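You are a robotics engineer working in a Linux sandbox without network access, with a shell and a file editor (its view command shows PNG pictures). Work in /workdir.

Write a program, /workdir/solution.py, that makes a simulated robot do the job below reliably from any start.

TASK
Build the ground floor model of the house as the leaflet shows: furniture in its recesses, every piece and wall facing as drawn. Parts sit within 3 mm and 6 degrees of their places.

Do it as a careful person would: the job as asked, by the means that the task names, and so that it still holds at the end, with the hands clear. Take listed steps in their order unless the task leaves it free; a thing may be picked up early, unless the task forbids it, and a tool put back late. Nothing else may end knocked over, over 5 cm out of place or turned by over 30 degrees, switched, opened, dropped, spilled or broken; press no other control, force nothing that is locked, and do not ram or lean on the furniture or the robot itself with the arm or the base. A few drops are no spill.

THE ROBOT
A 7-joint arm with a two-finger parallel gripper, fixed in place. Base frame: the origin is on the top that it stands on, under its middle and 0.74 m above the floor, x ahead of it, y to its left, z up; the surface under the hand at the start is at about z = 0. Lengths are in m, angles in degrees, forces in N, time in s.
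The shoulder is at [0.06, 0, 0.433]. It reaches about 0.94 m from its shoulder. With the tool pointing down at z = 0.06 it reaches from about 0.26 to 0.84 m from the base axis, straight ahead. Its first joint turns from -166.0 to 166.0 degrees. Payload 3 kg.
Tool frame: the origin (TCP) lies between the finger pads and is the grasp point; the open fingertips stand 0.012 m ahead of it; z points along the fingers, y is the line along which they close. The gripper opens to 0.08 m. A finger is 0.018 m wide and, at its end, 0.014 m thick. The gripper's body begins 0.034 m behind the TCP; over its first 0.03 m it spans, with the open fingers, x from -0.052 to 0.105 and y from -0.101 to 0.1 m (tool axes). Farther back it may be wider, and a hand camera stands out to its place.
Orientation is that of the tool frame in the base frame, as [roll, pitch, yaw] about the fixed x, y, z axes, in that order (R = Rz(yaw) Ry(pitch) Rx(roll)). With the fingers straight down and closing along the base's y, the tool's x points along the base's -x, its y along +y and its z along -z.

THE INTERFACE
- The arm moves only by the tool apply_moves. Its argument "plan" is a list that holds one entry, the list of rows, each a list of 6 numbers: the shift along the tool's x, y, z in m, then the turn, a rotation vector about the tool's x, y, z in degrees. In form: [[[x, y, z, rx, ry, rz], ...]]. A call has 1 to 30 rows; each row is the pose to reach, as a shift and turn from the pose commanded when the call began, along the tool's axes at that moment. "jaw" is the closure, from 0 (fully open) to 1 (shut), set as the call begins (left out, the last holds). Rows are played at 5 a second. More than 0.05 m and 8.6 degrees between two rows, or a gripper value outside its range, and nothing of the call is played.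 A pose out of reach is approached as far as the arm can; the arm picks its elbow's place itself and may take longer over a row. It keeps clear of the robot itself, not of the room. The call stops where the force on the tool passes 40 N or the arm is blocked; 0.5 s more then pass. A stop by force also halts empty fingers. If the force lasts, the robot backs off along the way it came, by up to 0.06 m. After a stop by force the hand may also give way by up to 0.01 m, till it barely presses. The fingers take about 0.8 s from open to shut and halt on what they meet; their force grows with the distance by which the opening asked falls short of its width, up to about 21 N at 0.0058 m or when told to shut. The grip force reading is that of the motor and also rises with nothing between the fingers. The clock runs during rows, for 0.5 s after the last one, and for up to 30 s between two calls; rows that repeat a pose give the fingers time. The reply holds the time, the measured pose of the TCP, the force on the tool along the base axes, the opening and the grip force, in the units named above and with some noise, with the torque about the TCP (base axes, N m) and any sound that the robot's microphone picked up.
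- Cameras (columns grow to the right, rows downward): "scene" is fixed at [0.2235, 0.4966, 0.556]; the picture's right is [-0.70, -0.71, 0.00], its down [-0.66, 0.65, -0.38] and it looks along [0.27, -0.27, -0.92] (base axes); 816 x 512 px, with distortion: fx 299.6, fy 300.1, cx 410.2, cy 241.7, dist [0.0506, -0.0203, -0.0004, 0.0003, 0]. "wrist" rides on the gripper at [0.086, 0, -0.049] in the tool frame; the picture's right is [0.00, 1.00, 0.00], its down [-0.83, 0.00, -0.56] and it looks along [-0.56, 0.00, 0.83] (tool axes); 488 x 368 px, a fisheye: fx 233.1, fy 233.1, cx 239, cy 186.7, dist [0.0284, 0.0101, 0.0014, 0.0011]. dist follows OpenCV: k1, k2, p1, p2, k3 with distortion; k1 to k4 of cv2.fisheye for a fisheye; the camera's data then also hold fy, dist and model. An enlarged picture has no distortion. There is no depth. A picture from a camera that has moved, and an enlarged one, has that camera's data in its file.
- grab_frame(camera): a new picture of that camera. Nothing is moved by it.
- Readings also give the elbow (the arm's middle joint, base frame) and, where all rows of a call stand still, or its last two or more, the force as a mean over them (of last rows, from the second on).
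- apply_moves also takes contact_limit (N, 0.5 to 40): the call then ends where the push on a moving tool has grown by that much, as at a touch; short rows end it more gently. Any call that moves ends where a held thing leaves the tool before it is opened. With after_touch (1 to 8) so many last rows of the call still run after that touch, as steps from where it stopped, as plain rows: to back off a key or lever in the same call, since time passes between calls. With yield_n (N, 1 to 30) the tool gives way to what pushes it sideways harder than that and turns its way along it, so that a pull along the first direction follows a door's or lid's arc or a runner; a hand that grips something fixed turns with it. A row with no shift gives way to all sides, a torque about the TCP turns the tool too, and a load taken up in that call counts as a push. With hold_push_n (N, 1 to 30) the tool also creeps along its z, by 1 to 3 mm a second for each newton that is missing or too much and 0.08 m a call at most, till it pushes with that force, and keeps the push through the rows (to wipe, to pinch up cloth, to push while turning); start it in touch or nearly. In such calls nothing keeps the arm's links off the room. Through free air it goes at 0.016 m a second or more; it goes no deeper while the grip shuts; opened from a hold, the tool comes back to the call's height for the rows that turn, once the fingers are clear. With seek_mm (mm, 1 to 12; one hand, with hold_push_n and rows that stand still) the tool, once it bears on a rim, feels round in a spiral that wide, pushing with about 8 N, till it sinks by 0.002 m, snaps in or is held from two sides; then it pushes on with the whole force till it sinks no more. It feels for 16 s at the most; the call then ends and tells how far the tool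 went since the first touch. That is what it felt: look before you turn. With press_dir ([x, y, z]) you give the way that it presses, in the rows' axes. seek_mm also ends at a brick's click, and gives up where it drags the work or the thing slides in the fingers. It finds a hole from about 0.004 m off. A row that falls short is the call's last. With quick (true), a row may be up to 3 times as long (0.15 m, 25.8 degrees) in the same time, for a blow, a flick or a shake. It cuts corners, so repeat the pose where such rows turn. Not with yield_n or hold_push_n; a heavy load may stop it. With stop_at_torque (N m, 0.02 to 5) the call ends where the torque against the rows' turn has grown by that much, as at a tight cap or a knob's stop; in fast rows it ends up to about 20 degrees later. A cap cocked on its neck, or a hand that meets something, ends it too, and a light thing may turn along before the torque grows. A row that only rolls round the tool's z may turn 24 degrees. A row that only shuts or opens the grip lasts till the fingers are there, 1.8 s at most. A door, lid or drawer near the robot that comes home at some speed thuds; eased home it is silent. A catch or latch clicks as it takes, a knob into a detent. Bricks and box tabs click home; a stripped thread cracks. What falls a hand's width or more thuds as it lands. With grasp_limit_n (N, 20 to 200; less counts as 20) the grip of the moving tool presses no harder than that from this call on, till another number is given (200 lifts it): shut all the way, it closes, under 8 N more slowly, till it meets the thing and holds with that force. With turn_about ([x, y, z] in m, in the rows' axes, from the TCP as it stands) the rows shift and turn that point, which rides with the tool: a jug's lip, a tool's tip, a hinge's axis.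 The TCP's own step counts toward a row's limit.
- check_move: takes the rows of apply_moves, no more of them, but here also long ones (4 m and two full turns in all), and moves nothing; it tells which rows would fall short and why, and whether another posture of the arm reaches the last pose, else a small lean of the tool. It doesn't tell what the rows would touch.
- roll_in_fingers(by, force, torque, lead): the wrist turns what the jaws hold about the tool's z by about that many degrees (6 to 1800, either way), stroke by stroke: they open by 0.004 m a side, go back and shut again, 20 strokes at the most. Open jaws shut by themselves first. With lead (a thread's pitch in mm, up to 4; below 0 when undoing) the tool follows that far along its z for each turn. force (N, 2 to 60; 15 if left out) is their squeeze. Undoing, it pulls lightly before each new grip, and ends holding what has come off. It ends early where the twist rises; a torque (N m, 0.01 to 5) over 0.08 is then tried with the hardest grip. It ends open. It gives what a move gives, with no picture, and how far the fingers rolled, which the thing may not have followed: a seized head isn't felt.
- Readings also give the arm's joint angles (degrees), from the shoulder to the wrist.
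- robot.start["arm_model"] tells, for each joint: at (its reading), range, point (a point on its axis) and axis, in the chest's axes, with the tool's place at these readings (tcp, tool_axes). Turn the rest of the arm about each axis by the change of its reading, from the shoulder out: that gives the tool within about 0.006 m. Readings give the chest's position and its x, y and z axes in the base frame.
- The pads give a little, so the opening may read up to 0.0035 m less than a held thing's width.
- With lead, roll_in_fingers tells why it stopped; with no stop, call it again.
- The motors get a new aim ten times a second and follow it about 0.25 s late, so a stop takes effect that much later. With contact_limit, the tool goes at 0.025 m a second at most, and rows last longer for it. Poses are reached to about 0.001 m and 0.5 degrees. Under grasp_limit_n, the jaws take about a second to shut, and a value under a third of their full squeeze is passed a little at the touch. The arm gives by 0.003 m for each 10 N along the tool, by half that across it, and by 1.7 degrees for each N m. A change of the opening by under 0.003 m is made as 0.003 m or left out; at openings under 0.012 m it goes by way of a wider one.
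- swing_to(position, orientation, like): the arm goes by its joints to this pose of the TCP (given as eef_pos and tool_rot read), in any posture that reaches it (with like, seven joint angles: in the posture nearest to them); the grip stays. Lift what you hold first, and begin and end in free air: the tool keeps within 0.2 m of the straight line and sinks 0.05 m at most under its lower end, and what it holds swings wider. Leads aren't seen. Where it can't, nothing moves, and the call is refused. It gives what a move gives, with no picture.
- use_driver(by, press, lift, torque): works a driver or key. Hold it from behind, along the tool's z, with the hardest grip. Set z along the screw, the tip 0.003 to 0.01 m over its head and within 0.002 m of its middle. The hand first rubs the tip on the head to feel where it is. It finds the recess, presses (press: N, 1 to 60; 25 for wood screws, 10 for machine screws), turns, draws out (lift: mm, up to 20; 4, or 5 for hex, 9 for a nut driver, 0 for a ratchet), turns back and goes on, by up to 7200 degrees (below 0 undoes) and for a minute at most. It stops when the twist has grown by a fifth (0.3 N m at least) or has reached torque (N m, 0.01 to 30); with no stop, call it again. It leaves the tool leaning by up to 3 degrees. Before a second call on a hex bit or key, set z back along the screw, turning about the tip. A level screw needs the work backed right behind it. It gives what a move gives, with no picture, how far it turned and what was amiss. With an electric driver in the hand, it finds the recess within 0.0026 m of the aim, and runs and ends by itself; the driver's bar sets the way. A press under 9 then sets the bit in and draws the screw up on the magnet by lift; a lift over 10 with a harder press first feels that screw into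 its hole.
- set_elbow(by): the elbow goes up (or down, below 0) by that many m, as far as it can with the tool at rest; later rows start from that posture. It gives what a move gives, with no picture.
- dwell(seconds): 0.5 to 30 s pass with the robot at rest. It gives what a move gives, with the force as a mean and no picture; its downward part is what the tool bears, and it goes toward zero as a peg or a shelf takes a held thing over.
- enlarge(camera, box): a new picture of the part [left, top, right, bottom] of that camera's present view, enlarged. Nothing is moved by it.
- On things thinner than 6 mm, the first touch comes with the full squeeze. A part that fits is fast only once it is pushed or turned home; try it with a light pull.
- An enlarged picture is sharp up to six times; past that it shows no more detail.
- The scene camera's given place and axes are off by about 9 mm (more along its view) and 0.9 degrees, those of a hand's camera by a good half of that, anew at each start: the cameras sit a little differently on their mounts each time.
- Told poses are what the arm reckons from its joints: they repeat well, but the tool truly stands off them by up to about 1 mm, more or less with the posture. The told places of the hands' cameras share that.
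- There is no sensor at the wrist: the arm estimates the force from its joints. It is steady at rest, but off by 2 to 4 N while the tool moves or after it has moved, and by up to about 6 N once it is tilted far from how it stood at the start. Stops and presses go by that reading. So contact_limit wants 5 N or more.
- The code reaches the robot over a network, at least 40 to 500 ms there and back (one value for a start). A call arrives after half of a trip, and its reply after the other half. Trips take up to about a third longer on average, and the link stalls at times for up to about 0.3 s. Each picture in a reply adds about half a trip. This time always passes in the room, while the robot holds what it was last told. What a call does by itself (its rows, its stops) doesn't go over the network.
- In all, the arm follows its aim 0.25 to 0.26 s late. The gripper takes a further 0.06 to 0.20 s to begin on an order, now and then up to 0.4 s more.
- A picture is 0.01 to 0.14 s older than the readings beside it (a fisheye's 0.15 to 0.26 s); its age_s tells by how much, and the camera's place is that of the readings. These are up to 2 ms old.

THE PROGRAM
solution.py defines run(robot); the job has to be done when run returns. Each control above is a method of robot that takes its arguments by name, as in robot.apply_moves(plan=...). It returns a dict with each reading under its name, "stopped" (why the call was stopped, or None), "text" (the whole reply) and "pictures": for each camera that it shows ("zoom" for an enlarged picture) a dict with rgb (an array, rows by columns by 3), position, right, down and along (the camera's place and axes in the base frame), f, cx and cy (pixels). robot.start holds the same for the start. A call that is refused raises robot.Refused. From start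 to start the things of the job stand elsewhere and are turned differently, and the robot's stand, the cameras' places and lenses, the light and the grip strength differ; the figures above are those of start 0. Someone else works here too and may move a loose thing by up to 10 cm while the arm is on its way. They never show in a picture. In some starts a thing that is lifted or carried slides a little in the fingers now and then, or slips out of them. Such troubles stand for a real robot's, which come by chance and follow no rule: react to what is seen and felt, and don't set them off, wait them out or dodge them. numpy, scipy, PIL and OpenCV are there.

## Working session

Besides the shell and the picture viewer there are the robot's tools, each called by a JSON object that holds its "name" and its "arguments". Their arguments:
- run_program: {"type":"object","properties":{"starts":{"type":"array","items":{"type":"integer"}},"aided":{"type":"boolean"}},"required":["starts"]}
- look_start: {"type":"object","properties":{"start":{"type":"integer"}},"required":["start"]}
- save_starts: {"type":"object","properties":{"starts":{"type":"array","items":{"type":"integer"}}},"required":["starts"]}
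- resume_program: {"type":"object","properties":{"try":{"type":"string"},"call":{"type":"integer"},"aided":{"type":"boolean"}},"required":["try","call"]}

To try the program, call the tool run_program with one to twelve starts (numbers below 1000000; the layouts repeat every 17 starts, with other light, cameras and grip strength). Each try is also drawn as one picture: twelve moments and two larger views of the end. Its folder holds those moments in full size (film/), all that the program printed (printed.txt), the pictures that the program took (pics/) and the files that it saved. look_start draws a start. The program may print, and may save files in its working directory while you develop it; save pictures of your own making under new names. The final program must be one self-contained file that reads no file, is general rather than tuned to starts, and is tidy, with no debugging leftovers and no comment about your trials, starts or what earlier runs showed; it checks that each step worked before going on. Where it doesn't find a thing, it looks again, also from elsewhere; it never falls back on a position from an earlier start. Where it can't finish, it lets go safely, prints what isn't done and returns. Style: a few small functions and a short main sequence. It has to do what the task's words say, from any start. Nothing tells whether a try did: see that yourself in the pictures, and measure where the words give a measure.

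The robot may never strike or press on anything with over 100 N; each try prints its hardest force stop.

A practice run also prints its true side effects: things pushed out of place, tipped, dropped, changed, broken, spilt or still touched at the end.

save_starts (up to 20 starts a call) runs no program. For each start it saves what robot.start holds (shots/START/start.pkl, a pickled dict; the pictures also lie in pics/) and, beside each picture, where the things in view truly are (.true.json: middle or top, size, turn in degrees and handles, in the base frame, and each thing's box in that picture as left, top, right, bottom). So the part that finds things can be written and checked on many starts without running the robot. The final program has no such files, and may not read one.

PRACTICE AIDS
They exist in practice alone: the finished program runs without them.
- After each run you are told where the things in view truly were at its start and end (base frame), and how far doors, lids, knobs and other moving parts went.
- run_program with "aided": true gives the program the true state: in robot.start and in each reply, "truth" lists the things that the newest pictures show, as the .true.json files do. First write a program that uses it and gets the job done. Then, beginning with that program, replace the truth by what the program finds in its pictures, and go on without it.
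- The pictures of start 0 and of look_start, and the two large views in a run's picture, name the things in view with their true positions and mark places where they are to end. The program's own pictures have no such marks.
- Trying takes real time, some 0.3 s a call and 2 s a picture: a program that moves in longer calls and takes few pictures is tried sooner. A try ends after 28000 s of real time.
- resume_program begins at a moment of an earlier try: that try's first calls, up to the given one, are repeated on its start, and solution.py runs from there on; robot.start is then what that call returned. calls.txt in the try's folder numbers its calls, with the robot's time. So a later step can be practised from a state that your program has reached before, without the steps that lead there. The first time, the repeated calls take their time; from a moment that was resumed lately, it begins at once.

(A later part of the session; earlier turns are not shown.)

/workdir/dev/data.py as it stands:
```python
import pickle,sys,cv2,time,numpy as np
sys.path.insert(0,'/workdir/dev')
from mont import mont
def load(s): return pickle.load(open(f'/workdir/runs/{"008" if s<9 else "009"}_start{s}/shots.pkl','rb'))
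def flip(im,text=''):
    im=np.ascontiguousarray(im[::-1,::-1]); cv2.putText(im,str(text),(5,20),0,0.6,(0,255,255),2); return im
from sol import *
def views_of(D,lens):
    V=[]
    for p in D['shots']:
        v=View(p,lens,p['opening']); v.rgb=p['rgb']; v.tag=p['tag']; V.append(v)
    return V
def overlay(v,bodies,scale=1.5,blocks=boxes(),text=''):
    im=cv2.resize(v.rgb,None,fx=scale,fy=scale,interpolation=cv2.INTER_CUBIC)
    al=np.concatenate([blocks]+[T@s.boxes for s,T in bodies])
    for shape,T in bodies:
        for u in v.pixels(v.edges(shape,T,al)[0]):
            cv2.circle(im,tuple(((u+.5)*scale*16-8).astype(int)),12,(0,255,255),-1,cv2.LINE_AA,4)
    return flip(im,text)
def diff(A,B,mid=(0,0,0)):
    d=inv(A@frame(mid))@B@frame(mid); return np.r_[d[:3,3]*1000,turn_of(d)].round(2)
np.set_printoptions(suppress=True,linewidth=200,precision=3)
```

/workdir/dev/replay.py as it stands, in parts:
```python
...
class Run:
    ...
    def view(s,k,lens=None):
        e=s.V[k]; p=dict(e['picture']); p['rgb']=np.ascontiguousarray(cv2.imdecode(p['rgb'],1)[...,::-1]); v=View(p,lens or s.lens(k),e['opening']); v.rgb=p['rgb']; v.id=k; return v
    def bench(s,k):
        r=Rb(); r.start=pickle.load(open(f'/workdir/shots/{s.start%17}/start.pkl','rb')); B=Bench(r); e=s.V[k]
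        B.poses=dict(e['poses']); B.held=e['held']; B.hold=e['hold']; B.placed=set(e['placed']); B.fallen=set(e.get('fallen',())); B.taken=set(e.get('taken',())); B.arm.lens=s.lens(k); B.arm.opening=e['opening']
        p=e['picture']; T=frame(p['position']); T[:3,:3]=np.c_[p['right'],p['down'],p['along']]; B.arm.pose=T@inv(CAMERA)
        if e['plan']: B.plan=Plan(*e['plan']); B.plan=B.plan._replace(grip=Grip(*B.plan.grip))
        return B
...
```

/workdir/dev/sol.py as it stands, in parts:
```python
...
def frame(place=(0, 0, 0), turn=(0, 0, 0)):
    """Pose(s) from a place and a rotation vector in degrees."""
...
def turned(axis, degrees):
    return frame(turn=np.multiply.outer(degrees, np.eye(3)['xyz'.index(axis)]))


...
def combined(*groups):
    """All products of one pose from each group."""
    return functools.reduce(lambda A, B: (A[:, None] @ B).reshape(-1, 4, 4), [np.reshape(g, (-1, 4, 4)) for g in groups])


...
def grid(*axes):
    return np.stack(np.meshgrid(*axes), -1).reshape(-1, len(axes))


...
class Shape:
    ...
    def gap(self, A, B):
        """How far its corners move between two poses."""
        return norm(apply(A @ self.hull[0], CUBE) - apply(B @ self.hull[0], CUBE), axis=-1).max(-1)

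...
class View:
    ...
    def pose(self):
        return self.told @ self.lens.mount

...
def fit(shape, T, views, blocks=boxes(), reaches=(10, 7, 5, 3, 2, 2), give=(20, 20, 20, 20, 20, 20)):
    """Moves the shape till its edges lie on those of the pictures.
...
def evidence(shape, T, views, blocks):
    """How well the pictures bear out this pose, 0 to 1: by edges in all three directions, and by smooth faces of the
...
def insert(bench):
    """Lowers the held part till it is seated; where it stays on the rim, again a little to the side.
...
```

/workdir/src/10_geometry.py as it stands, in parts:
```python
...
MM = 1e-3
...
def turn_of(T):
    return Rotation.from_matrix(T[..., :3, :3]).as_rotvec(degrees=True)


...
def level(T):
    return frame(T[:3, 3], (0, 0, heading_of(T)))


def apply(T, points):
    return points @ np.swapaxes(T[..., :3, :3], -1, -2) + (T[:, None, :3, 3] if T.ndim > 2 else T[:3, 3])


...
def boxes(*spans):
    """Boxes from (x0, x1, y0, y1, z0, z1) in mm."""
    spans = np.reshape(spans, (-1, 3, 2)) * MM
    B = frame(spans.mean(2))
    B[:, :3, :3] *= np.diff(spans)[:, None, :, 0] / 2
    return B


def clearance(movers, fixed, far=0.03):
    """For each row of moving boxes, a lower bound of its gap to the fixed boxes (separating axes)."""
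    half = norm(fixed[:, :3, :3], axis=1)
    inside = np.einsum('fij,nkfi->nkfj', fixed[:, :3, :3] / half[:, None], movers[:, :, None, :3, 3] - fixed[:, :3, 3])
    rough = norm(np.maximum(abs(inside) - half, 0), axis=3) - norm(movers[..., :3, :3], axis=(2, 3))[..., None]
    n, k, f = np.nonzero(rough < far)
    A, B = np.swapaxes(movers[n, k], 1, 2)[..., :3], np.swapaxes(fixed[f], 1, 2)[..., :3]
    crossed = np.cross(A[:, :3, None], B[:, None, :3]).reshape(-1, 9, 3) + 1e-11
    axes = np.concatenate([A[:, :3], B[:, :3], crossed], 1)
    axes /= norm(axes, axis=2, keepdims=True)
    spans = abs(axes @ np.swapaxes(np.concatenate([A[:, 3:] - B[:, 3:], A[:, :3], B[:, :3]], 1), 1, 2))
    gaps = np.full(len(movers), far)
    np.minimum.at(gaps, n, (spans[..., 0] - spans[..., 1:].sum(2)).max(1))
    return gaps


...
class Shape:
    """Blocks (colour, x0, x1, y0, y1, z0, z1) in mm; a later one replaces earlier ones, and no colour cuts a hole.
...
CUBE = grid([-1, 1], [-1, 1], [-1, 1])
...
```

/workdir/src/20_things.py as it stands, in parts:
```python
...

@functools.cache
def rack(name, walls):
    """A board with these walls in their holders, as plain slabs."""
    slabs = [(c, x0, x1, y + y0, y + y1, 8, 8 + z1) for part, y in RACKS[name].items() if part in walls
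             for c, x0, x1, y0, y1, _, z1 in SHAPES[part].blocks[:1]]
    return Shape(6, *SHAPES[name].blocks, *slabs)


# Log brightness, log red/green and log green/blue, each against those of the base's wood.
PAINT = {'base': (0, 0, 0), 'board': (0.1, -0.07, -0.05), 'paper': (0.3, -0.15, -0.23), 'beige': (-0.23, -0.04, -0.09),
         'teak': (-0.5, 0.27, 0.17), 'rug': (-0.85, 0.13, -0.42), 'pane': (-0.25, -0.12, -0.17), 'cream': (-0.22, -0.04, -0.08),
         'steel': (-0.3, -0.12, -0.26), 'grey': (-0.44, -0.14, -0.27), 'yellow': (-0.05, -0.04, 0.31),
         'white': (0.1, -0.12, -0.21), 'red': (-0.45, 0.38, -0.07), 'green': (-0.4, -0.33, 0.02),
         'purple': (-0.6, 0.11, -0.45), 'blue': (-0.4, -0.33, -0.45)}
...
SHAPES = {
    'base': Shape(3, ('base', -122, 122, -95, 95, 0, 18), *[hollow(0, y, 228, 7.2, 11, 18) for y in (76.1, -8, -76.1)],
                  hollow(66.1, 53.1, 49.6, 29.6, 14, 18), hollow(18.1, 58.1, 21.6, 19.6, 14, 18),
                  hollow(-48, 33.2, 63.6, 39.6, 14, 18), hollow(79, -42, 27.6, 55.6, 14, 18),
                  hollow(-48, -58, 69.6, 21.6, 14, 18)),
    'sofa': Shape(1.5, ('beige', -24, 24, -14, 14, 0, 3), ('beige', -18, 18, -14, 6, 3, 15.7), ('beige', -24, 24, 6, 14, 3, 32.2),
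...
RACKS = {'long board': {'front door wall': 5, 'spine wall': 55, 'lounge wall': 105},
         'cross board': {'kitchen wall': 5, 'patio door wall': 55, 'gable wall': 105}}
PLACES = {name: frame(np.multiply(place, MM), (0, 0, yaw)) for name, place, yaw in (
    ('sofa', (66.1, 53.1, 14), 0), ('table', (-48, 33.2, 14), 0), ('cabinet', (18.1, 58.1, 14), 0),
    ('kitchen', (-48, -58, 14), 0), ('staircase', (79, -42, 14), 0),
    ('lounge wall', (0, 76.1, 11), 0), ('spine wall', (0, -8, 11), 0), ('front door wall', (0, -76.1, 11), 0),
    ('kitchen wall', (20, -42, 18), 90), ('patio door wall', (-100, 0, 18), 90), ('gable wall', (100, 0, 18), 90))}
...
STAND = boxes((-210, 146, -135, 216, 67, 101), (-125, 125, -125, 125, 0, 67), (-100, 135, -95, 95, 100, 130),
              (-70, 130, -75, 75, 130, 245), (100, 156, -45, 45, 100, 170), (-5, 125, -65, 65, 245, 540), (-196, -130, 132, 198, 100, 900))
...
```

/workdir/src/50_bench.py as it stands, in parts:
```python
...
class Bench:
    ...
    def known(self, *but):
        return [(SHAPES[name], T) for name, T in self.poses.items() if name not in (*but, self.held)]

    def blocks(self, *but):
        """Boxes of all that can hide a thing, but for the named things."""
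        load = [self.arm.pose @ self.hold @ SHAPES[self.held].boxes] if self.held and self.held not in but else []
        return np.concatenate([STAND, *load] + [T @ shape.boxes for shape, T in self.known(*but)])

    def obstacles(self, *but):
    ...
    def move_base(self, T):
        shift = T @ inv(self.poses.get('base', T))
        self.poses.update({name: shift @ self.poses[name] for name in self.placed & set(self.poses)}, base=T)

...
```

```bash
cd /workdir && cat src/90_main.py && cat dev/hook_log.py dev/replay.py dev/lg build dev/hook_drop.py
```

```text
# ---------------------------------------------------------------- the job

def locate(bench, name):
    """Makes sure that there are close pictures of the part, wherever it now is."""
    if name in bench.poses and name not in bench.views:
        place = apply(bench.poses[name], SHAPES[name].middle)
        if not inspect(bench, name):
            find_again(bench, name, place)
    if name not in bench.views:
        survey(bench)
    if name not in bench.views and not (name in bench.poses and inspect(bench, name)):
        bench.tries[name] += 4
        raise Trouble('it is not to be found')


def review(bench):
    """Looks the house over; a part that does not show in its place no longer counts as placed."""
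    views = []
    for steepness in (85, 65):
        views.append(bench.look(apply(bench.poses['base'], 0.03 * UP), 0.15, 0.3, None, steepness, unlike=views))
    T, quality = fit(SHAPES['base'], bench.poses['base'], views, bench.blocks('base'), (20, 12, 7, 5, 3, 2), (5, 5, 0.5, 0.1, 0.1, 2))
    if quality > 0.25:
        bench.move_base(T)
    else:
        find_base(bench)
    for name in sorted(bench.placed):
        is_seated(bench, name, views)


def empty_hand(bench):
    """After a step that did not work: sets the held part on the table or, if it has slipped out, finds it."""
    arm, name = bench.arm, bench.held
    if arm.opening > SHUT:
        arm.move(raised(arm.pose, max(0, 0.1 - (arm.pose @ bench.hold)[2, 3])), step=0.008)
        plan_to_park(bench)
        put(bench)
    else:
        print(f'{name}: it has slipped out of the fingers')
        bench.held = None
        bench.fallen.add(name)
        find_again(bench, name, arm.pose[:3, 3])


def carry(bench, name):
    """Moves the part as planned. Unless it merely slipped out, a grip that did not work is less likely to be chosen again."""
    try:
        take(bench, name)
        put(bench)
    except Trouble:
        if bench.arm.opening > SHUT or not bench.held:
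            bench.failed[name].append(bench.plan.grip.pose)
        raise


def make_room(bench, name):
    """Stands the nearest loose part somewhere else."""
    hull = (bench.poses[name] @ SHAPES[name].hull)[None]
    gap, other = min([(clearance(hull, bench.poses[other] @ SHAPES[other].hull, 0.1)[0], other)
                      for other in missing(bench) if other != name and other in bench.poses], default=(1, None))
    if gap < 0.07:
        locate(bench, other)
        bench.plan = best_plan(bench, other, bench.poses[other], grips_of(other), parking_places(bench, other, RESTS[0]))
    if not bench.plan.grip:
        raise Trouble('there is no way to take hold of it')
    carry(bench, other)


def install(bench, name):
    """One go at the part: it ends in its place, or where it can be taken better."""
    locate(bench, name)
    if is_seated(bench, name, bench.views[name]):
        return
    bench.plan = plan_for(bench, name)
    if not bench.plan.grip:
        del bench.views[name]
        return make_room(bench, name)
    carry(bench, name)
    if bench.plan.final:
        is_seated(bench, name, [close_up(bench, name, bench.poses[name])])


def missing(bench):
    return [name for name in PLACES if name not in bench.placed]


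def build(bench):
    """Puts the parts in, in the leaflet's order. The house is looked over after any mishap, and at the end."""
    doubt = False
    while todo := missing(bench):
        name = bench.held or todo[0]
        if bench.tries[name] > 12:
            raise Trouble(f'the {name} could not be put in')
        try:
            if bench.held:
                empty_hand(bench)
                doubt = True
            else:
                install(bench, name)
            if doubt and not bench.fallen or not missing(bench):
                review(bench)
                doubt = False
        except (Trouble, bench.arm.robot.Refused) as why:
            print(f'{name}: {why}')
        bench.tries[name] += 1


def let_go(arm):
    """Lowers what the hand holds till it bears on something, opens the hand and draws back."""
    arm.move(raised(arm.pose, -arm.pose[2, 3]), step=0.005, contact_limit=6)
    arm.grip(arm.opening + 0.01)
    arm.move(arm.pose @ frame((0, 0, -0.08)), step=0.01)


def run(robot):
    bench = Bench(robot)
    try:
        survey(bench)
        build(bench)
    except Trouble as why:
        print(f'Stopped: {why}')
        if bench.held:
            let_go(bench.arm)
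    print('Not in place: ' + ', '.join(missing(bench)) if missing(bench) else 'The ground floor is built.')


# ======== development hook
import pickle, time, sys, traceback, re, resource
np.set_printoptions(suppress=True, linewidth=200, precision=2)
LOG = dict(views=[], events=[])
_G = globals(); _B = [None]; _TR = [None]; _F = open('log.txt', 'w')
def log(*a): print(*a, file=_F, flush=True)
def dd(A, B):
    d = inv(A) @ B; return np.r_[d[:3, 3] * 1000, turn_of(d)].round(1)
def _name(shape): return next((n for n, s in SHAPES.items() if s is shape), 'rack')
_vi = View.__init__
def _view(self, picture, lens, opening):
    _vi(self, picture, lens, opening); self.id = len(LOG['views'])
    p = dict(picture); p['rgb'] = cv2.imencode('.jpg', picture['rgb'][..., ::-1], [1, 97])[1]; b = _B[0]
    LOG['views'].append(dict(picture=p, opening=opening, mount=lens.mount.copy(), cast=lens.cast.copy(), poses=dict(b.poses), held=b.held, hold=b.hold, plan=b.plan and b.plan.grip and tuple(b.plan._replace(grip=tuple(b.plan.grip))), placed=set(b.placed), fallen=set(b.fallen), taken=set(b.taken), truth=_TR[0], why=sys._getframe(3).f_code.co_name))
View.__init__ = _view
_bi = Bench.__init__
def _bench(self, robot): _B[0] = self; _bi(self, robot)
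Bench.__init__ = _bench
def wrap(name, after=None, before=None):
    f = _G[name]
    def g(*a, **k):
        if before: before(*a, **k)
        t = time.process_time()
        try: r = f(*a, **k)
        except Trouble as e:
            log('  !!', name, e); raise
        if after: after(r, time.process_time() - t, *a, **k)
        return r
    _G[name] = g
def _fit(r, t, shape, T, views, *a, **k):
    who = sys._getframe(2).f_code.co_name
    if who in ('approach', 'sight', 'is_seated', 'review'): log('    fit', who, _name(shape), 'v', [v.id for v in views], 'q %.2f' % r[1], dd(T, r[0]))
wrap('fit', _fit)
wrap('recognise', lambda r, t, b, n, v: log('  recognise', n, [x.id for x in v], '%.2f %.2f' % r[1:], (apply(r[0], SHAPES[n].middle) * 1000).round(1), 'yaw %.1f tilt %.1f' % (heading_of(r[0]), np.degrees(np.arccos(min(1, r[0][2, 2]))))))
wrap('find_large', lambda r, t, s, *a: log('  large', _name(s), None if r is None else ((r[:3, 3] * 1000).round(1), round(heading_of(r), 1))))
wrap('calibrate', lambda r, t, b, v: log('  mount', dd(np.eye(4), b.arm.lens.mount), 'cast', b.arm.lens.cast, 'base', dd(np.eye(4), b.poses['base'])))
def _tilt(T): return round(np.degrees(np.arccos(np.clip(-T[2, 2], -1, 1))))
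wrap('plan_for', lambda p, t, b, n: log('  plan', n, 'NONE') if not p.grip else log('  plan', n, 'final' if p.final else 'PARK', 'c%.1f' % p.cost, 'tilt', _tilt(b.poses[n] @ p.grip.pose), _tilt(b.poses['base'] @ p.goal @ p.grip.pose), 'w%.1f o%.1f a%d' % (p.grip.width * 1e3, p.grip.opening * 1e3, p.grip.area * 1e6), (p.grip.pose[:3, 3] * 1e3).round(), 'in', (p.way_in * 1e3).round(), 'up', (p.way_up * 1e3).round(), '%.0fs' % t))
wrap('install', lambda r, t, b, n: log('==', n, r, 'cpu %.0f' % t), lambda b, n: log('>>', n, 'call', _N[0], 'real %.0f' % (time.time() - _T0)))
wrap('is_seated', lambda r, t, b, n, v: log('  seated', r) if n in b.taken else None)
wrap('steer', lambda r, t, b, g, p: log('    steer', dd(g @ b.hold @ frame(p), b.arm.pose @ b.hold @ frame(p))))
for _n in ('take', 'put', 'locate', 'survey', 'empty_hand', 'make_room'): wrap(_n)
wrap('review', lambda r, t, b: log('  review: missing', missing(b)))
wrap('find_again', lambda r, t, b, n, p: log('  find_again', n, r, (p * 1e3).round(), 'cpu %.0f' % t))
_N = [0]; _T0 = time.time(); CAP = 3600
class Spy:
    def __init__(self, robot): self.r = robot; self.start = robot.start; self.Refused = robot.Refused
    def __getattr__(self, n):
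        f = getattr(self.r, n)
        def g(**k):
            if time.time() - _T0 > CAP: raise RuntimeError('dev time cap')
            r = f(**k); _N[0] += 1; b = _B[0]; _TR[0] = r.get('truth', _TR[0])
            if n not in ('enlarge', 'check_move'):
                opts = {a: v for a, v in k.items() if a not in ('plan', 'position', 'orientation', 'like')}
                tail = ' '.join(l for l in r['text'].split('\n') if not re.match(r'(time|eef_pos|tool_rot|force|mean force|ft_torque|grip_width|finger_force|joint|elbow|chest)', l)).replace('the force on the tool changed by as much as was asked; the commanded pose now lies on the row\'s line, as far along as the tool got', 'touch').strip(); tail = re.sub(r'stops so far: \d+, the hardest at \d+ N ?', '', tail); odd = r.get('stopped') or tail
                if odd or (n == 'apply_moves' and opts):
                    rel = dd(b.poses['base'] @ b.plan.goal, reading(r) @ b.arm.trim @ b.hold) if b.held else ''
                    log('    #%d' % _N[0], n, opts, 'F', r.get('force'), 'w%.1f' % (r['grip_width'] * 1e3), rel, tail[:90], '' if tail else r.get('stopped') or '')
                LOG['events'].append((_N[0], n, opts, r['text']))
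            return r
        return g
_run = run
def run(robot):
    t = time.time()
    try: _run(Spy(robot))
    except Exception: log(traceback.format_exc()); print(traceback.format_exc()[-600:])
    finally:
        log('real %.0f cpu %.0f mem %d' % (time.time() - t, time.process_time(), resource.getrusage(0).ru_maxrss // 1024))
        pickle.dump(LOG, open('log.pkl', 'wb'))
import sys,re,glob; sys.path.insert(0,'/workdir/dev')
from data import *
import sol
class Rb: pass
class Run:
    def __init__(s,name):
        s.dir=sorted(glob.glob(f'/workdir/runs/{name}*'))[-1]; s.L=pickle.load(open(s.dir+'/log.pkl','rb')); s.V=s.L['views']; s.text=open(s.dir+'/log.txt').read()
        s.start=int(s.dir.split('start')[1].split('_')[0])
    def lens(s,k):
        L=Lens(); L.mount=s.V[k]['mount']; L.cast=s.V[k]['cast']; return L
    def view(s,k,lens=None):
        e=s.V[k]; p=dict(e['picture']); p['rgb']=np.ascontiguousarray(cv2.imdecode(p['rgb'],1)[...,::-1]); v=View(p,lens or s.lens(k),e['opening']); v.rgb=p['rgb']; v.id=k; return v
    def bench(s,k):
        r=Rb(); r.start=pickle.load(open(f'/workdir/shots/{s.start%17}/start.pkl','rb')); B=Bench(r); e=s.V[k]
        B.poses=dict(e['poses']); B.held=e['held']; B.hold=e['hold']; B.placed=set(e['placed']); B.fallen=set(e.get('fallen',())); B.taken=set(e.get('taken',())); B.arm.lens=s.lens(k); B.arm.opening=e['opening']
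        p=e['picture']; T=frame(p['position']); T[:3,:3]=np.c_[p['right'],p['down'],p['along']]; B.arm.pose=T@inv(CAMERA)
        if e['plan']: B.plan=Plan(*e['plan']); B.plan=B.plan._replace(grip=Grip(*B.plan.grip))
        return B
    def show(s,ids,cols=4,size=370,names=None,out='/workdir/pics/a.png',after=1):
        ims=[]
        for k in ids:
            v=s.view(k); e=s.V[min(k+after,len(s.V)-1)]; P=dict(e['poses']); h=s.V[k]['held']
            if h and e['held']==h: P[h]=v.told@inv(CAMERA)@e['hold']
            ims.append(cv2.resize(overlay(v,[(SHAPES[n],T) for n,T in P.items() if names is None or n in names],1.5,text=f"{k} {s.V[k]['why']}"),(size,size),interpolation=cv2.INTER_AREA))
        ims+=[ims[0]*0]*(-len(ims)%cols)
        cv2.imwrite(out,np.vstack([np.hstack(ims[i:i+cols]) for i in range(0,len(ims),cols)])[...,::-1])
#!/bin/bash
# short log
grep -v "fit \|steer\|'jaw'\|large" /workdir/runs/$1/log.txt | cut -c1-${2:-170}
#!/bin/bash
cd /workdir; cat src/*.py > solution.py; cp solution.py dev/sol.py
for h in "$@"; do cat dev/hook_$h.py >> solution.py; done
python3 -c "import ast;ast.parse(open('/workdir/solution.py').read())"


# ======== development hook: lets parts go on the way, to practise the recovery
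DROP = ['lounge wall', 'gable wall']; ONLY = DROP; _dropped = set(); _R = np.random.default_rng()
_travel = Bench.travel
def _dropping(self, goal):
    if self.held in DROP and self.held not in _dropped and self.plan.final:
        joints, spare = self.arm.solve(goal[None]); way = self.route(joints[0])
        if way is not None:
            _dropped.add(self.held); k = int(_R.uniform(0.05, 1) * len(way)) + 1
            self.arm.move(self.arm.links(way[:k])[0], step=0.048)
            log('  INJECT', self.held, k, len(way), (self.arm.pose[:3, 3] * 1e3).round())
            self.arm.grip(self.arm.opening + 0.02); self.arm.grip(0)
            raise Trouble('the arm was stopped on its way')
    return _travel(self, goal)
Bench.travel = _dropping
_skip = set(); _install = install
def install(b, n):
    if b.tries[n] > 8: log('SKIP', n); _skip.add(n); b.fallen.discard(n); return
    return _install(b, n)
def missing(b): return [n for n in PLACES if n not in b.placed and n not in _skip and (not ONLY or n in ONLY)]
```

```bash
cd /workdir && cp -r src /tmp/src_020 && python3 - <<'E'
import re
def sub(f,a,b,c=1):
    s=open(f).read(); assert s.count(a)>=1,(f,a); open(f,'w').write(s.replace(a,b) if c==0 else s.replace(a,b,c))
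sub('src/10_geometry.py','''def clearance(movers''','''def padded(blocks, margin):
    half = norm(blocks[:, :3], axis=1, keepdims=True)
    return blocks * (1 + margin / half * [1, 1, 1, 0])


def clearance(movers''')
sub('src/20_things.py','''# Log brightness, log''','''@functools.cache
def house(walls):
    """The base with these walls in it. The slots of the cross walls are left out, as the long walls fill them."""
    blocks = list(SHAPES['base'].blocks)
    for name in walls:
        for colour, *span in SHAPES[name].blocks:
            if name in RACKS['long board'] or span[1] - span[0] > 10:
                corners = apply(PLACES[name] @ boxes(span)[0], CUBE) / MM
                blocks.append((colour, *np.c_[corners.min(0), corners.max(0)].round(3).ravel()))
    return Shape(3, *blocks)


# Log brightness, log''')
sub('src/50_bench.py','''        load = [self.arm.pose @ self.hold @ SHAPES[self.held].boxes] if self.held and self.held not in but else []
        return np.concatenate([STAND, *load] + [T @ shape.boxes for shape, T in self.known(*but)])
''','''        found = [STAND] + [T @ shape.boxes for shape, T in self.known(*but)]
        if self.held and self.held not in but:
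            found.append(padded(self.arm.pose @ self.hold @ SHAPES[self.held].boxes, 0.0025))
        return np.concatenate(found)

    def walls(self):
        """The walls that are in the house."""
        return tuple(name for name in PLACES if name in self.placed and 'wall' in name)
''')
E
./build log; cat > /tmp/t1.py <<'E'
import sys; sys.path.insert(0,'/workdir/dev')
from replay import *
import time
np.set_printoptions(suppress=True,precision=1,linewidth=200)
def dd(A,B):
    d=inv(A)@B; return np.r_[d[:3,3]*1000,turn_of(d)].round(1)
R=Run('020_start28')
t=time.time(); H=house(tuple(n for n in PLACES if 'wall' in n)); print(time.time()-t,len(H.edges),len(H.boxes),len(SHAPES['base'].edges))
ks=[k for k,e in enumerate(R.V) if e['why']=='sight' and e['held']=='gable wall']
print(ks,[ (k,e['why']) for k,e in enumerate(R.V) if k>ks[0] and e['why']!='sight'][:12])
T0=R.V[ks[0]]['poses']['base']; Ta=Tb=T0
for k in ks[:14]:
    B=R.bench(k); B.hold=R.V[k+1]['hold']; v=R.view(k); B.move_base(T0)
    Ta,qa=fit(SHAPES['base'],level(Ta),[v],B.blocks('base'),(10,7,5,3,2,2),(3,3,.1,.02,.02,1))
    t=time.time(); Tb,qb=fit(house(B.walls()),level(Tb),[v],B.blocks('base',*B.walls()),(10,7,5,3,2,2),(3,3,.1,.02,.02,1))
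    print(k,dd(T0,R.V[k+1]['poses']['base']),dd(T0,Ta),'%.2f'%qa,dd(T0,Tb),'%.2f'%qb,'%.2fs'%(time.time()-t))
E
python3 /tmp/t1.py; sed -n 1,40p dev/data.py
```

```text
1.6960043907165527 5472 76 2180
[107, 108, 109, 110, 111, 112, 113, 114, 115, 116, 117, 118, 124, 125, 126, 127, 128, 129, 130] [(119, 'find_again'), (120, 'find_again'), (121, 'inspect'), (122, 'inspect'), (123, 'approach'), (131, 'review'), (132, 'review'), (133, 'inspect'), (134, 'inspect'), (135, 'find_again'), (136, 'find_again'), (137, 'inspect')]
107 [-1.2  1.1 -0.  -0.   0.   0.3] [-1.2  1.1 -0.  -0.   0.   0.3] 0.67 [-1.2  1.5  0.  -0.  -0.   0.3] 0.62 1.56s
108 [-5.1  1.1 -0.  -0.   0.   0.2] [-1.3  1.2 -0.  -0.   0.   0.2] 0.67 [-1.3  1.4  0.  -0.  -0.   0.1] 0.52 0.08s
109 [-7.7  0.8 -0.  -0.   0.   0.2] [-1.4  1.  -0.  -0.   0.   0.1] 0.72 [-1.5  1.2 -0.1  0.   0.   0.1] 0.63 0.08s
110 [-10.2   1.7  -0.   -0.    0.    0.3] [-2.7  1.9 -0.  -0.   0.   0.3] 0.72 [-2.8  2.  -0.1 -0.  -0.   0.3] 0.69 0.08s
111 [-14.8   1.8  -0.   -0.   -0.    1.1] [-4.2  2.2 -0.  -0.  -0.   0.9] 0.64 [-4.3  2.5 -0.1 -0.  -0.   0.9] 0.71 0.08s
112 [-20.    1.7  -0.   -0.    0.    0.9] [-4.3  2.1 -0.  -0.   0.   0.8] 0.66 [-4.5  2.2 -0.1  0.  -0.   0.8] 0.70 0.08s
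113 [-24.    1.6   0.   -0.    0.    0.8] [-4.4  2.  -0.  -0.   0.   0.8] 0.66 [-4.4  2.  -0.2  0.  -0.   0.8] 0.73 0.09s
114 [-29.1   1.6   0.   -0.   -0.    0.8] [-4.6  2.1 -0.  -0.   0.   0.9] 0.60 [-4.6  2.1 -0.2  0.  -0.   0.8] 0.69 0.11s
115 [-34.1   1.4   0.   -0.   -0.    1. ] [-4.4  2.1  0.  -0.   0.   1. ] 0.56 [-4.6  2.2 -0.3  0.  -0.   0.8] 0.69 0.10s
116 [-37.6   1.3   0.   -0.   -0.    1. ] [-4.4  2.1  0.  -0.   0.   0.9] 0.62 [-4.5  1.8 -0.3  0.  -0.   0.9] 0.68 0.12s
117 [-42.6   1.4   0.   -0.    0.    1. ] [-4.6  2.1  0.  -0.  -0.   0.9] 0.63 [-4.6  1.7 -0.3  0.  -0.   0.8] 0.67 0.10s
118 [-46.    0.5   0.   -0.   -0.    1.5] [-4.5  1.7  0.  -0.  -0.   1.3] 0.62 [-4.8  1.8 -0.3 -0.  -0.   1.5] 0.51 0.12s
124 [-46.    1.2   0.   -0.    0.    1. ] [-3.8  2.   0.  -0.   0.   1. ] 0.57 [-4.3  2.  -0.2  0.   0.   1. ] 0.59 0.16s
125 [-47.    1.6   0.   -0.    0.    0.8] [-3.4  2.3  0.  -0.   0.   0.9] 0.54 [-3.8  2.  -0.1  0.   0.   0.9] 0.51 0.13s
import pickle,sys,cv2,time,numpy as np
sys.path.insert(0,'/workdir/dev')
from mont import mont
def load(s): return pickle.load(open(f'/workdir/runs/{"008" if s<9 else "009"}_start{s}/shots.pkl','rb'))
def flip(im,text=''):
    im=np.ascontiguousarray(im[::-1,::-1]); cv2.putText(im,str(text),(5,20),0,0.6,(0,255,255),2); return im
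from sol import *
def views_of(D,lens):
    V=[]
    for p in D['shots']:
        v=View(p,lens,p['opening']); v.rgb=p['rgb']; v.tag=p['tag']; V.append(v)
    return V
def overlay(v,bodies,scale=1.5,blocks=boxes(),text=''):
    im=cv2.resize(v.rgb,None,fx=scale,fy=scale,interpolation=cv2.INTER_CUBIC)
    al=np.concatenate([blocks]+[T@s.boxes for s,T in bodies])
    for shape,T in bodies:
        for u in v.pixels(v.edges(shape,T,al)[0]):
            cv2.circle(im,tuple(((u+.5)*scale*16-8).astype(int)),12,(0,255,255),-1,cv2.LINE_AA,4)
    return flip(im,text)
def diff(A,B,mid=(0,0,0)):
    d=inv(A@frame(mid))@B@frame(mid); return np.r_[d[:3,3]*1000,turn_of(d)].round(2)
np.set_printoptions(suppress=True,linewidth=200,precision=3)
```

```bash
cd /workdir && ls runs | grep -E "^01[89]|^020"; cat > /tmp/t2.py <<'E'
import sys; sys.path.insert(0,'/workdir/dev')
from replay import *
import time
np.set_printoptions(suppress=True,precision=1,linewidth=200)
def dd(A,B):
    d=inv(A)@B; return np.r_[d[:3,3]*1000,turn_of(d)].round(1)
for d in sorted(glob.glob('runs/018*')+glob.glob('runs/020*')):
    R=Run(d[5:])
    ks=[k for k,e in enumerate(R.V) if e['why']=='review']
    for k in ks[::2][:4]:
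        B=R.bench(k); vs=[R.view(k),R.view(k+1)]; T0=B.poses['base']; out=[]
        for off in ([0,0,0],[8,0,0],[0,8,0],[-20,0,0],[0,30,0]):
            B.move_base(T0@frame(np.array(off)*MM))
            T,q=fit(house(B.walls()),B.poses['base'],vs,B.blocks('base',*B.walls()),(20,12,7,5,3,2),(5,5,.5,.1,.1,2))
            out.append('%.2f %s'%(q,dd(T0,T)[:2]))
        print(d[5:],k,len(B.walls()),' | '.join(out))
E
python3 /tmp/t2.py
```

```text
018_start18
018_start24
018_start25
018_start29
018_start47
019_start0
020_start19
020_start21
020_start23
020_start26
020_start28
020_start41
018_start18 61 0 0.78 [ 0.3 -0.7] | 0.76 [ 0.3 -0.7] | 0.74 [ 0.3 -0.7] | 0.56 [-24.5  -0.7] | 0.24 [ 0.4 27.7]
018_start18 103 3 0.72 [0.4 0. ] | 0.62 [1.5 0. ] | 0.37 [0.4 5.9] | 0.50 [-19.5  -0. ] | 0.19 [ 0.5 28.3]
018_start18 124 6 0.72 [-0.1  0.4] | 0.48 [5.6 0.3] | 0.44 [-0.   6.4] | 0.43 [-19.6   0.5] | 0.30 [-0. 28.]
018_start24 45 0 0.78 [0.2 0.1] | 0.77 [0.3 0.1] | 0.77 [0.3 0.2] | 0.54 [-24.9   0.2] | 0.23 [ 0.3 28.2]
018_start25 44 0 0.78 [ 0.4 -0.3] | 0.78 [ 0.4 -0.3] | 0.78 [ 0.4 -0.3] | 0.55 [-23.9  -0.4] | 0.24 [ 0.3 27.5]
018_start25 65 0 0.74 [ 0.4 -0. ] | 0.73 [ 0.4 -0. ] | 0.74 [ 0.4 -0. ] | 0.52 [-24.1  -0.1] | 0.26 [ 0.4 27.2]
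018_start25 117 6 0.72 [-0.  -0.4] | 0.49 [ 6.  -0.4] | 0.44 [-0.   5.6] | 0.40 [-18.4  -0.4] | 0.30 [-0.1 28.1]
018_start29 31 0 0.74 [-0.4 -0.4] | 0.74 [-0.4 -0.4] | 0.74 [-0.4 -0.3] | 0.50 [-24.9  -0.5] | 0.25 [-0.6 26.3]
018_start29 82 0 0.74 [-0.3  0. ] | 0.71 [-0.3  0. ] | 0.68 [-0.3  0.1] | 0.55 [-19.5   0.1] | 0.22 [-0.2 25.7]
018_start29 94 0 0.69 [ 0.6 -0.2] | 0.66 [ 0.6 -0.2] | 0.64 [0.6 0.1] | 0.49 [-21.8  -0.2] | 0.22 [ 0.4 29.1]
018_start29 109 0 0.70 [0.2 0. ] | 0.67 [0.2 0. ] | 0.67 [0.2 0.1] | 0.50 [-19.5   0. ] | 0.23 [-0.  26.6]
018_start47 88 6 0.73 [-0.  -0.1] | 0.53 [ 5.9 -0.2] | 0.44 [0.  5.9] | 0.46 [-19.1  -0.2] | 0.35 [ 0.2 28.4]
020_start19 50 0 0.75 [-0.  -0.2] | 0.74 [-0.  -0.2] | 0.75 [-0.  -0.1] | 0.53 [-24.   -0.1] | 0.24 [ 0.3 28. ]
020_start19 73 0 0.75 [0.  0.2] | 0.74 [0.1 0.2] | 0.75 [0.  0.2] | 0.52 [-25.2   0.2] | 0.24 [ 0.4 28. ]
020_start19 137 6 0.73 [-0.3  0.2] | 0.51 [5.9 0.2] | 0.45 [-0.3  6.4] | 0.44 [-19.8   0.2] | 0.33 [-0.4 28. ]
020_start21 72 3 0.74 [-0.2 -0.1] | 0.52 [ 3.3 -0.1] | 0.36 [-0.4  5.8] | 0.48 [-17.4  -0.1] | 0.23 [ 0.5 30.3]
020_start21 96 6 0.75 [-0.1 -0. ] | 0.51 [ 6.1 -0.1] | 0.48 [-0.1  5.9] | 0.45 [-16.8  -0. ] | 0.32 [-0.1 28.6]
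020_start23 92 6 0.72 [ 0.8 -0.6] | 0.47 [ 6.6 -0.5] | 0.45 [0.8 5.5] | 0.42 [-19.7  -0.5] | 0.30 [ 0.4 27.4]
020_start26 90 6 0.74 [0.4 0.5] | 0.50 [6.6 0.5] | 0.42 [0.4 6.2] | 0.41 [-18.3   0.7] | 0.30 [ 0.6 27.3]
020_start28 54 0 0.73 [-0.5  0.7] | 0.71 [-0.5  0.7] | 0.69 [-0.5  0.7] | 0.54 [-21.8   0.7] | 0.29 [-0.  24.7]
020_start28 131 5 0.35 [-0.1 -1. ] | 0.36 [ 6.5 -1. ] | 0.24 [-0.7  5. ] | 0.32 [-20.3  -1.2] | 0.20 [ 0.4 29.9]
020_start28 199 1 0.43 [ 0.  -0.1] | 0.44 [ 8.2 -0. ] | 0.27 [-1.   6.5] | 0.36 [-17.9  -0.1] | 0.23 [ 3.3 25.7]
020_start41 95 6 0.78 [0.2 0.6] | 0.52 [6.2 0.6] | 0.49 [0.3 6.6] | 0.44 [-17.9   0.6] | 0.32 [ 0.3 28.4]
```

```bash
cd /workdir && cat > /tmp/t3.py <<'E'
import sys; sys.path.insert(0,'/workdir/dev')
from replay import *
import time
np.set_printoptions(suppress=True,precision=1,linewidth=200)
def dd(A,B):
    d=inv(A)@B; return np.r_[d[:3,3]*1000,turn_of(d)].round(1)
for d in sorted(glob.glob('runs/020*'))[int(sys.argv[1])::2]:
    R=Run(d[5:]); qs=[]
    for k,e in enumerate(R.V):
        if e['why']!='sight' or (R.start==28 and k>108): continue
        B=R.bench(k); v=R.view(k); sh=SHAPES[B.held]; bl=B.blocks(B.held); a=B.arm
        give=np.r_[1,1,1,np.where(abs(B.hold[1,:3])>.7,1,.3)]
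        T,q=fit(sh,a.pose@B.hold,[v],bl,(14,10,7,5,3,2,2),give); ev=evidence(sh,T,[v],bl); qs.append((q,ev))
        if q>0.62: continue
        t=time.time()
        slides=combined(frame(grid([-.005,0,.005],[0],[0,.005,.01,.015])),turned('y',np.arange(-24,25,8)))
        F=[fit(sh,G,[v],bl,(14,10,7,5,3,2,2),3*give) for G in a.pose@slides@B.hold]
        T2,q2=max(F,key=lambda f:f[1]); E=[evidence(sh,f[0],[v],bl) for f in F]; T3=F[np.argmax(E)][0]
        if sh.gap(T,T2)>0.002 or sh.gap(T,T3)>0.002:
            print(R.start,k,B.held,'F' if B.plan.final else 'P','q %.2f ev %.2f'%(q,ev),'| byq %.2f ev %.2f'%(q2,evidence(sh,T2,[v],bl)),dd(T,T2),'| byev %.2f'%max(E),dd(T,T3),'%.0fs'%(time.time()-t),flush=True)
    qs=np.array(qs); print(R.start,len(qs),'q pct',np.percentile(qs[:,0]*100,[0,10,25,50,90]),'ev',np.percentile(qs[:,1]*100,[0,10,25,50,90]))
E
(OMP_NUM_THREADS=1 timeout 550 python3 /tmp/t3.py 0 > /tmp/o0 2>&1 & OMP_NUM_THREADS=1 timeout 550 python3 /tmp/t3.py 1 > /tmp/o1 2>&1; wait); cat /tmp/o0 /tmp/o1
```

```text
19 32 cabinet F q 0.42 ev 0.12 | byq 0.75 ev 0.32 [ -0.4   0.4 -17.4   0.5   2.1   0.1] | byev 0.32 [ -0.4   0.4 -17.4   0.5   2.1   0.1] 2s
19 33 cabinet P q 0.56 ev 0.22 | byq 0.83 ev 0.39 [ 7.8  0.5 -7.6  0.7 -6.7  0.2] | byev 0.39 [ 7.8  0.5 -7.6  0.7 -6.7  0.2] 2s
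19 49 cabinet P q 0.41 ev 0.11 | byq 0.53 ev 0.15 [ 0.4 -7.5 -2.1 -7.2 -0.1 -1.8] | byev 0.15 [ 0.4 -7.5 -2.1 -7.2 -0.1 -1.8] 2s
19 59 cabinet P q 0.21 ev 0.04 | byq 0.39 ev 0.06 [-1.4  1.7  5.1  8.8  0.5  3.4] | byev 0.08 [  1.1 -29.4   3.8 -23.6   0.1 -10.4] 2s
19 60 cabinet P q 0.14 ev 0.02 | byq 0.33 ev 0.01 [ -4.3 -20.9  11.  -24.1   0.   -9.9] | byev 0.08 [  6.3  20.1 -14.3  21.8   0.5  10.1] 2s
19 64 cabinet P q 0.28 ev 0.08 | byq 0.55 ev 0.04 [  0.6 -16.3  -2.8 -14.8  -0.2  -3.9] | byev 0.12 [ 0.1  0.1  0.3 -0.  -0.7 -0.2] 2s
19 35 q pct [13.8 35.8 64.9 73.4 83.4] ev [ 2.3 10.8 24.  31.9 45.3]
23 89 gable wall F q 0.61 ev 0.34 | byq 0.67 ev 0.42 [-2.6  0.1 -4.1  0.2  5.6  0. ] | byev 0.42 [-2.6  0.1 -4.1  0.2  5.6  0. ] 2s
23 90 gable wall F q 0.60 ev 0.34 | byq 0.68 ev 0.42 [-6.3  0.1 -3.8  0.   6.   0.1] | byev 0.42 [-6.3  0.1 -3.8  0.   6.   0.1] 2s
23 30 q pct [60.2 64.6 65.8 68.7 73.3] ev [25.2 27.5 28.9 36.8 48.2]
28 87 kitchen wall F q 0.48 ev 0.20 | byq 0.73 ev 0.35 [ 3.   0.1  2.7  0.3 -1.3 -0.2] | byev 0.35 [ 1.8  0.   2.8  0.2 -0.9 -0.1] 2s
28 33 q pct [24.9 63.4 67.2 71.2 76.5] ev [12.  19.8 21.6 24.9 34.9]
21 46 lounge wall F q 0.56 ev 0.18 | byq 0.67 ev 0.23 [-3.5 -0.1 -4.5  0.   7.1 -0.2] | byev 0.25 [-3.6 -0.  -7.2  0.2  7.7 -0.2] 3s
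21 64 front door wall F q 0.60 ev 0.22 | byq 0.67 ev 0.21 [ 13.   -0.3  -7.   -0.3 -15.5  -0.5] | byev 0.29 [ 9.6 -0.4 -4.5 -0.5 -7.2 -0.4] 3s
21 94 gable wall F q 0.61 ev 0.19 | byq 0.64 ev 0.28 [ 0.3 -0.3 -1.9 -0.4  1.   0.1] | byev 0.29 [ 20.8   0.5  -6.4   0.4 -11.6  -0.6] 2s
21 28 q pct [55.5 62.1 64.6 68.3 76.7] ev [17.7 20.6 22.2 34.1 52.5]
26 26 q pct [64.2 66.2 69.4 74.5 80.3] ev [32.8 35.5 36.7 39.5 56.3]
41 52 staircase F q 0.59 ev 0.30 | byq 0.83 ev 0.45 [ 0.2 -1.8  1.  -2.1 -0.2  0.1] | byev 0.45 [ 0.2 -1.8  1.  -2.1 -0.2  0.1] 3s
41 27 q pct [58.7 66.8 70.4 79.5 85.2] ev [23.  27.  30.2 32.8 40.5]
```

```bash
cd /workdir && cat > /tmp/t4.py <<'E'
import sys; sys.path.insert(0,'/workdir/dev')
from replay import *
ims=[]
for s,k in ((23,89),(21,46),(21,64),(28,87)):
    R=Run(f'020_start{s}'); B=R.bench(k); v=R.view(k); sh=SHAPES[B.held]; bl=B.blocks(B.held); a=B.arm
    give=np.r_[1,1,1,np.where(abs(B.hold[1,:3])>.7,1,.3)]
    T,q=fit(sh,a.pose@B.hold,[v],bl,(14,10,7,5,3,2,2),give)
    slides=combined(frame(grid([-.005,0,.005],[0],[0,.005,.01,.015])),turned('y',np.arange(-24,25,8)))
    F=[fit(sh,G,[v],bl,(14,10,7,5,3,2,2),3*give) for G in a.pose@slides@B.hold]
    T2=max(F,key=lambda f:f[1])[0]
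    ims.append(np.vstack([cv2.resize(overlay(v,[(sh,X)],1.5,text=f'{s} {k}'),(490,490),interpolation=cv2.INTER_AREA) for X in (T,T2)]))
cv2.imwrite('pics/a.png',np.hstack(ims)[...,::-1])
E
python3 /tmp/t4.py; grep -n -A22 ">> gable" runs/020_start23/log.txt | cut -c1-170
```

```text
273:>> gable wall call 414 real 1089
274-  recognise gable wall [86, 87] 0.58 0.48 [766.5 396.9  35.7] yaw 0.4 tilt 0.1
275-  plan gable wall final c7.0 tilt 0 0 w6.0 o13.0 a323 [-48.   0.  50.] in [-0.  0. 50.] up [ 0.  0. 50.] 15s
276-    #423 apply_moves {'jaw': 0.7125} F [-0.1, -0.4, 1.6] w22.5   
277-    fit approach gable wall v [88] q 0.87 [-0.3 -0.   0.7  0.  -0.  -0. ]
278-    fit approach gable wall v [88, 86, 87] q 0.88 [ 0. -0.  0.  0. -0. -0.]
279-    #429 apply_moves {'contact_limit': 8} F [1.5, 0.8, 2.8] w22.5   
280-    #430 apply_moves {'jaw': 1.0} F [1.0, 0.8, 2.8] w5.6   
281-    fit sight gable wall v [89] q 0.63 [-0.   0.   0.1  0.1  0.3 -0.2]
282-    fit sight base v [89] q 0.68 [-0.1  0.4 -0.   0.   0.   0.1]
283-    #435 apply_moves {'contact_limit': 7} F [0.4, 0.8, 3.0] w5.6 [ 0.2 -0.9 32.9 -0.2 -0.2 -0.1]  
284-    fit sight gable wall v [90] q 0.63 [-0.2 -0.   0.2 -0.   0.1  0. ]
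285-    fit sight base v [90] q 0.68 [-0.3  0.1 -0.   0.  -0.   0. ]
286-    #437 apply_moves {'contact_limit': 7} F [0.6, 2.2, 3.3] w5.6 [-0.2  0.2 32.   0.2 -0.   0.3]  
287-    steer [ 0.1 -0.1  0.   0.3 -0.   0.4]
288-    #441 apply_moves {'contact_limit': 6} F [-0.6, 0.3, 4.4] w5.6 [-0.3 -0.4 -0.4  0.3 -0.   0.4] stopped in row 24: touch 
289-    #442 apply_moves {'jaw': 0.8375} F [-0.1, 0.6, 3.9] w12.6   
290-    fit is_seated base v [91] q 0.63 [ 0.3  0.1 -0.   0.  -0.   0. ]
291-    fit is_seated gable wall v [91] q 0.82 [-1.4 -0.5  0.9  0.   0.4  0.3]
292-  seated True
293-== gable wall None cpu 18
294-    fit review base v [92, 93] q 0.70 [ 0.5 -0.5 -0.3  0.  -0.   0.1]
295-    fit is_seated base v [92, 93] q 0.70 [ 0.  -0.  -0.1  0.  -0.  -0. ]
```

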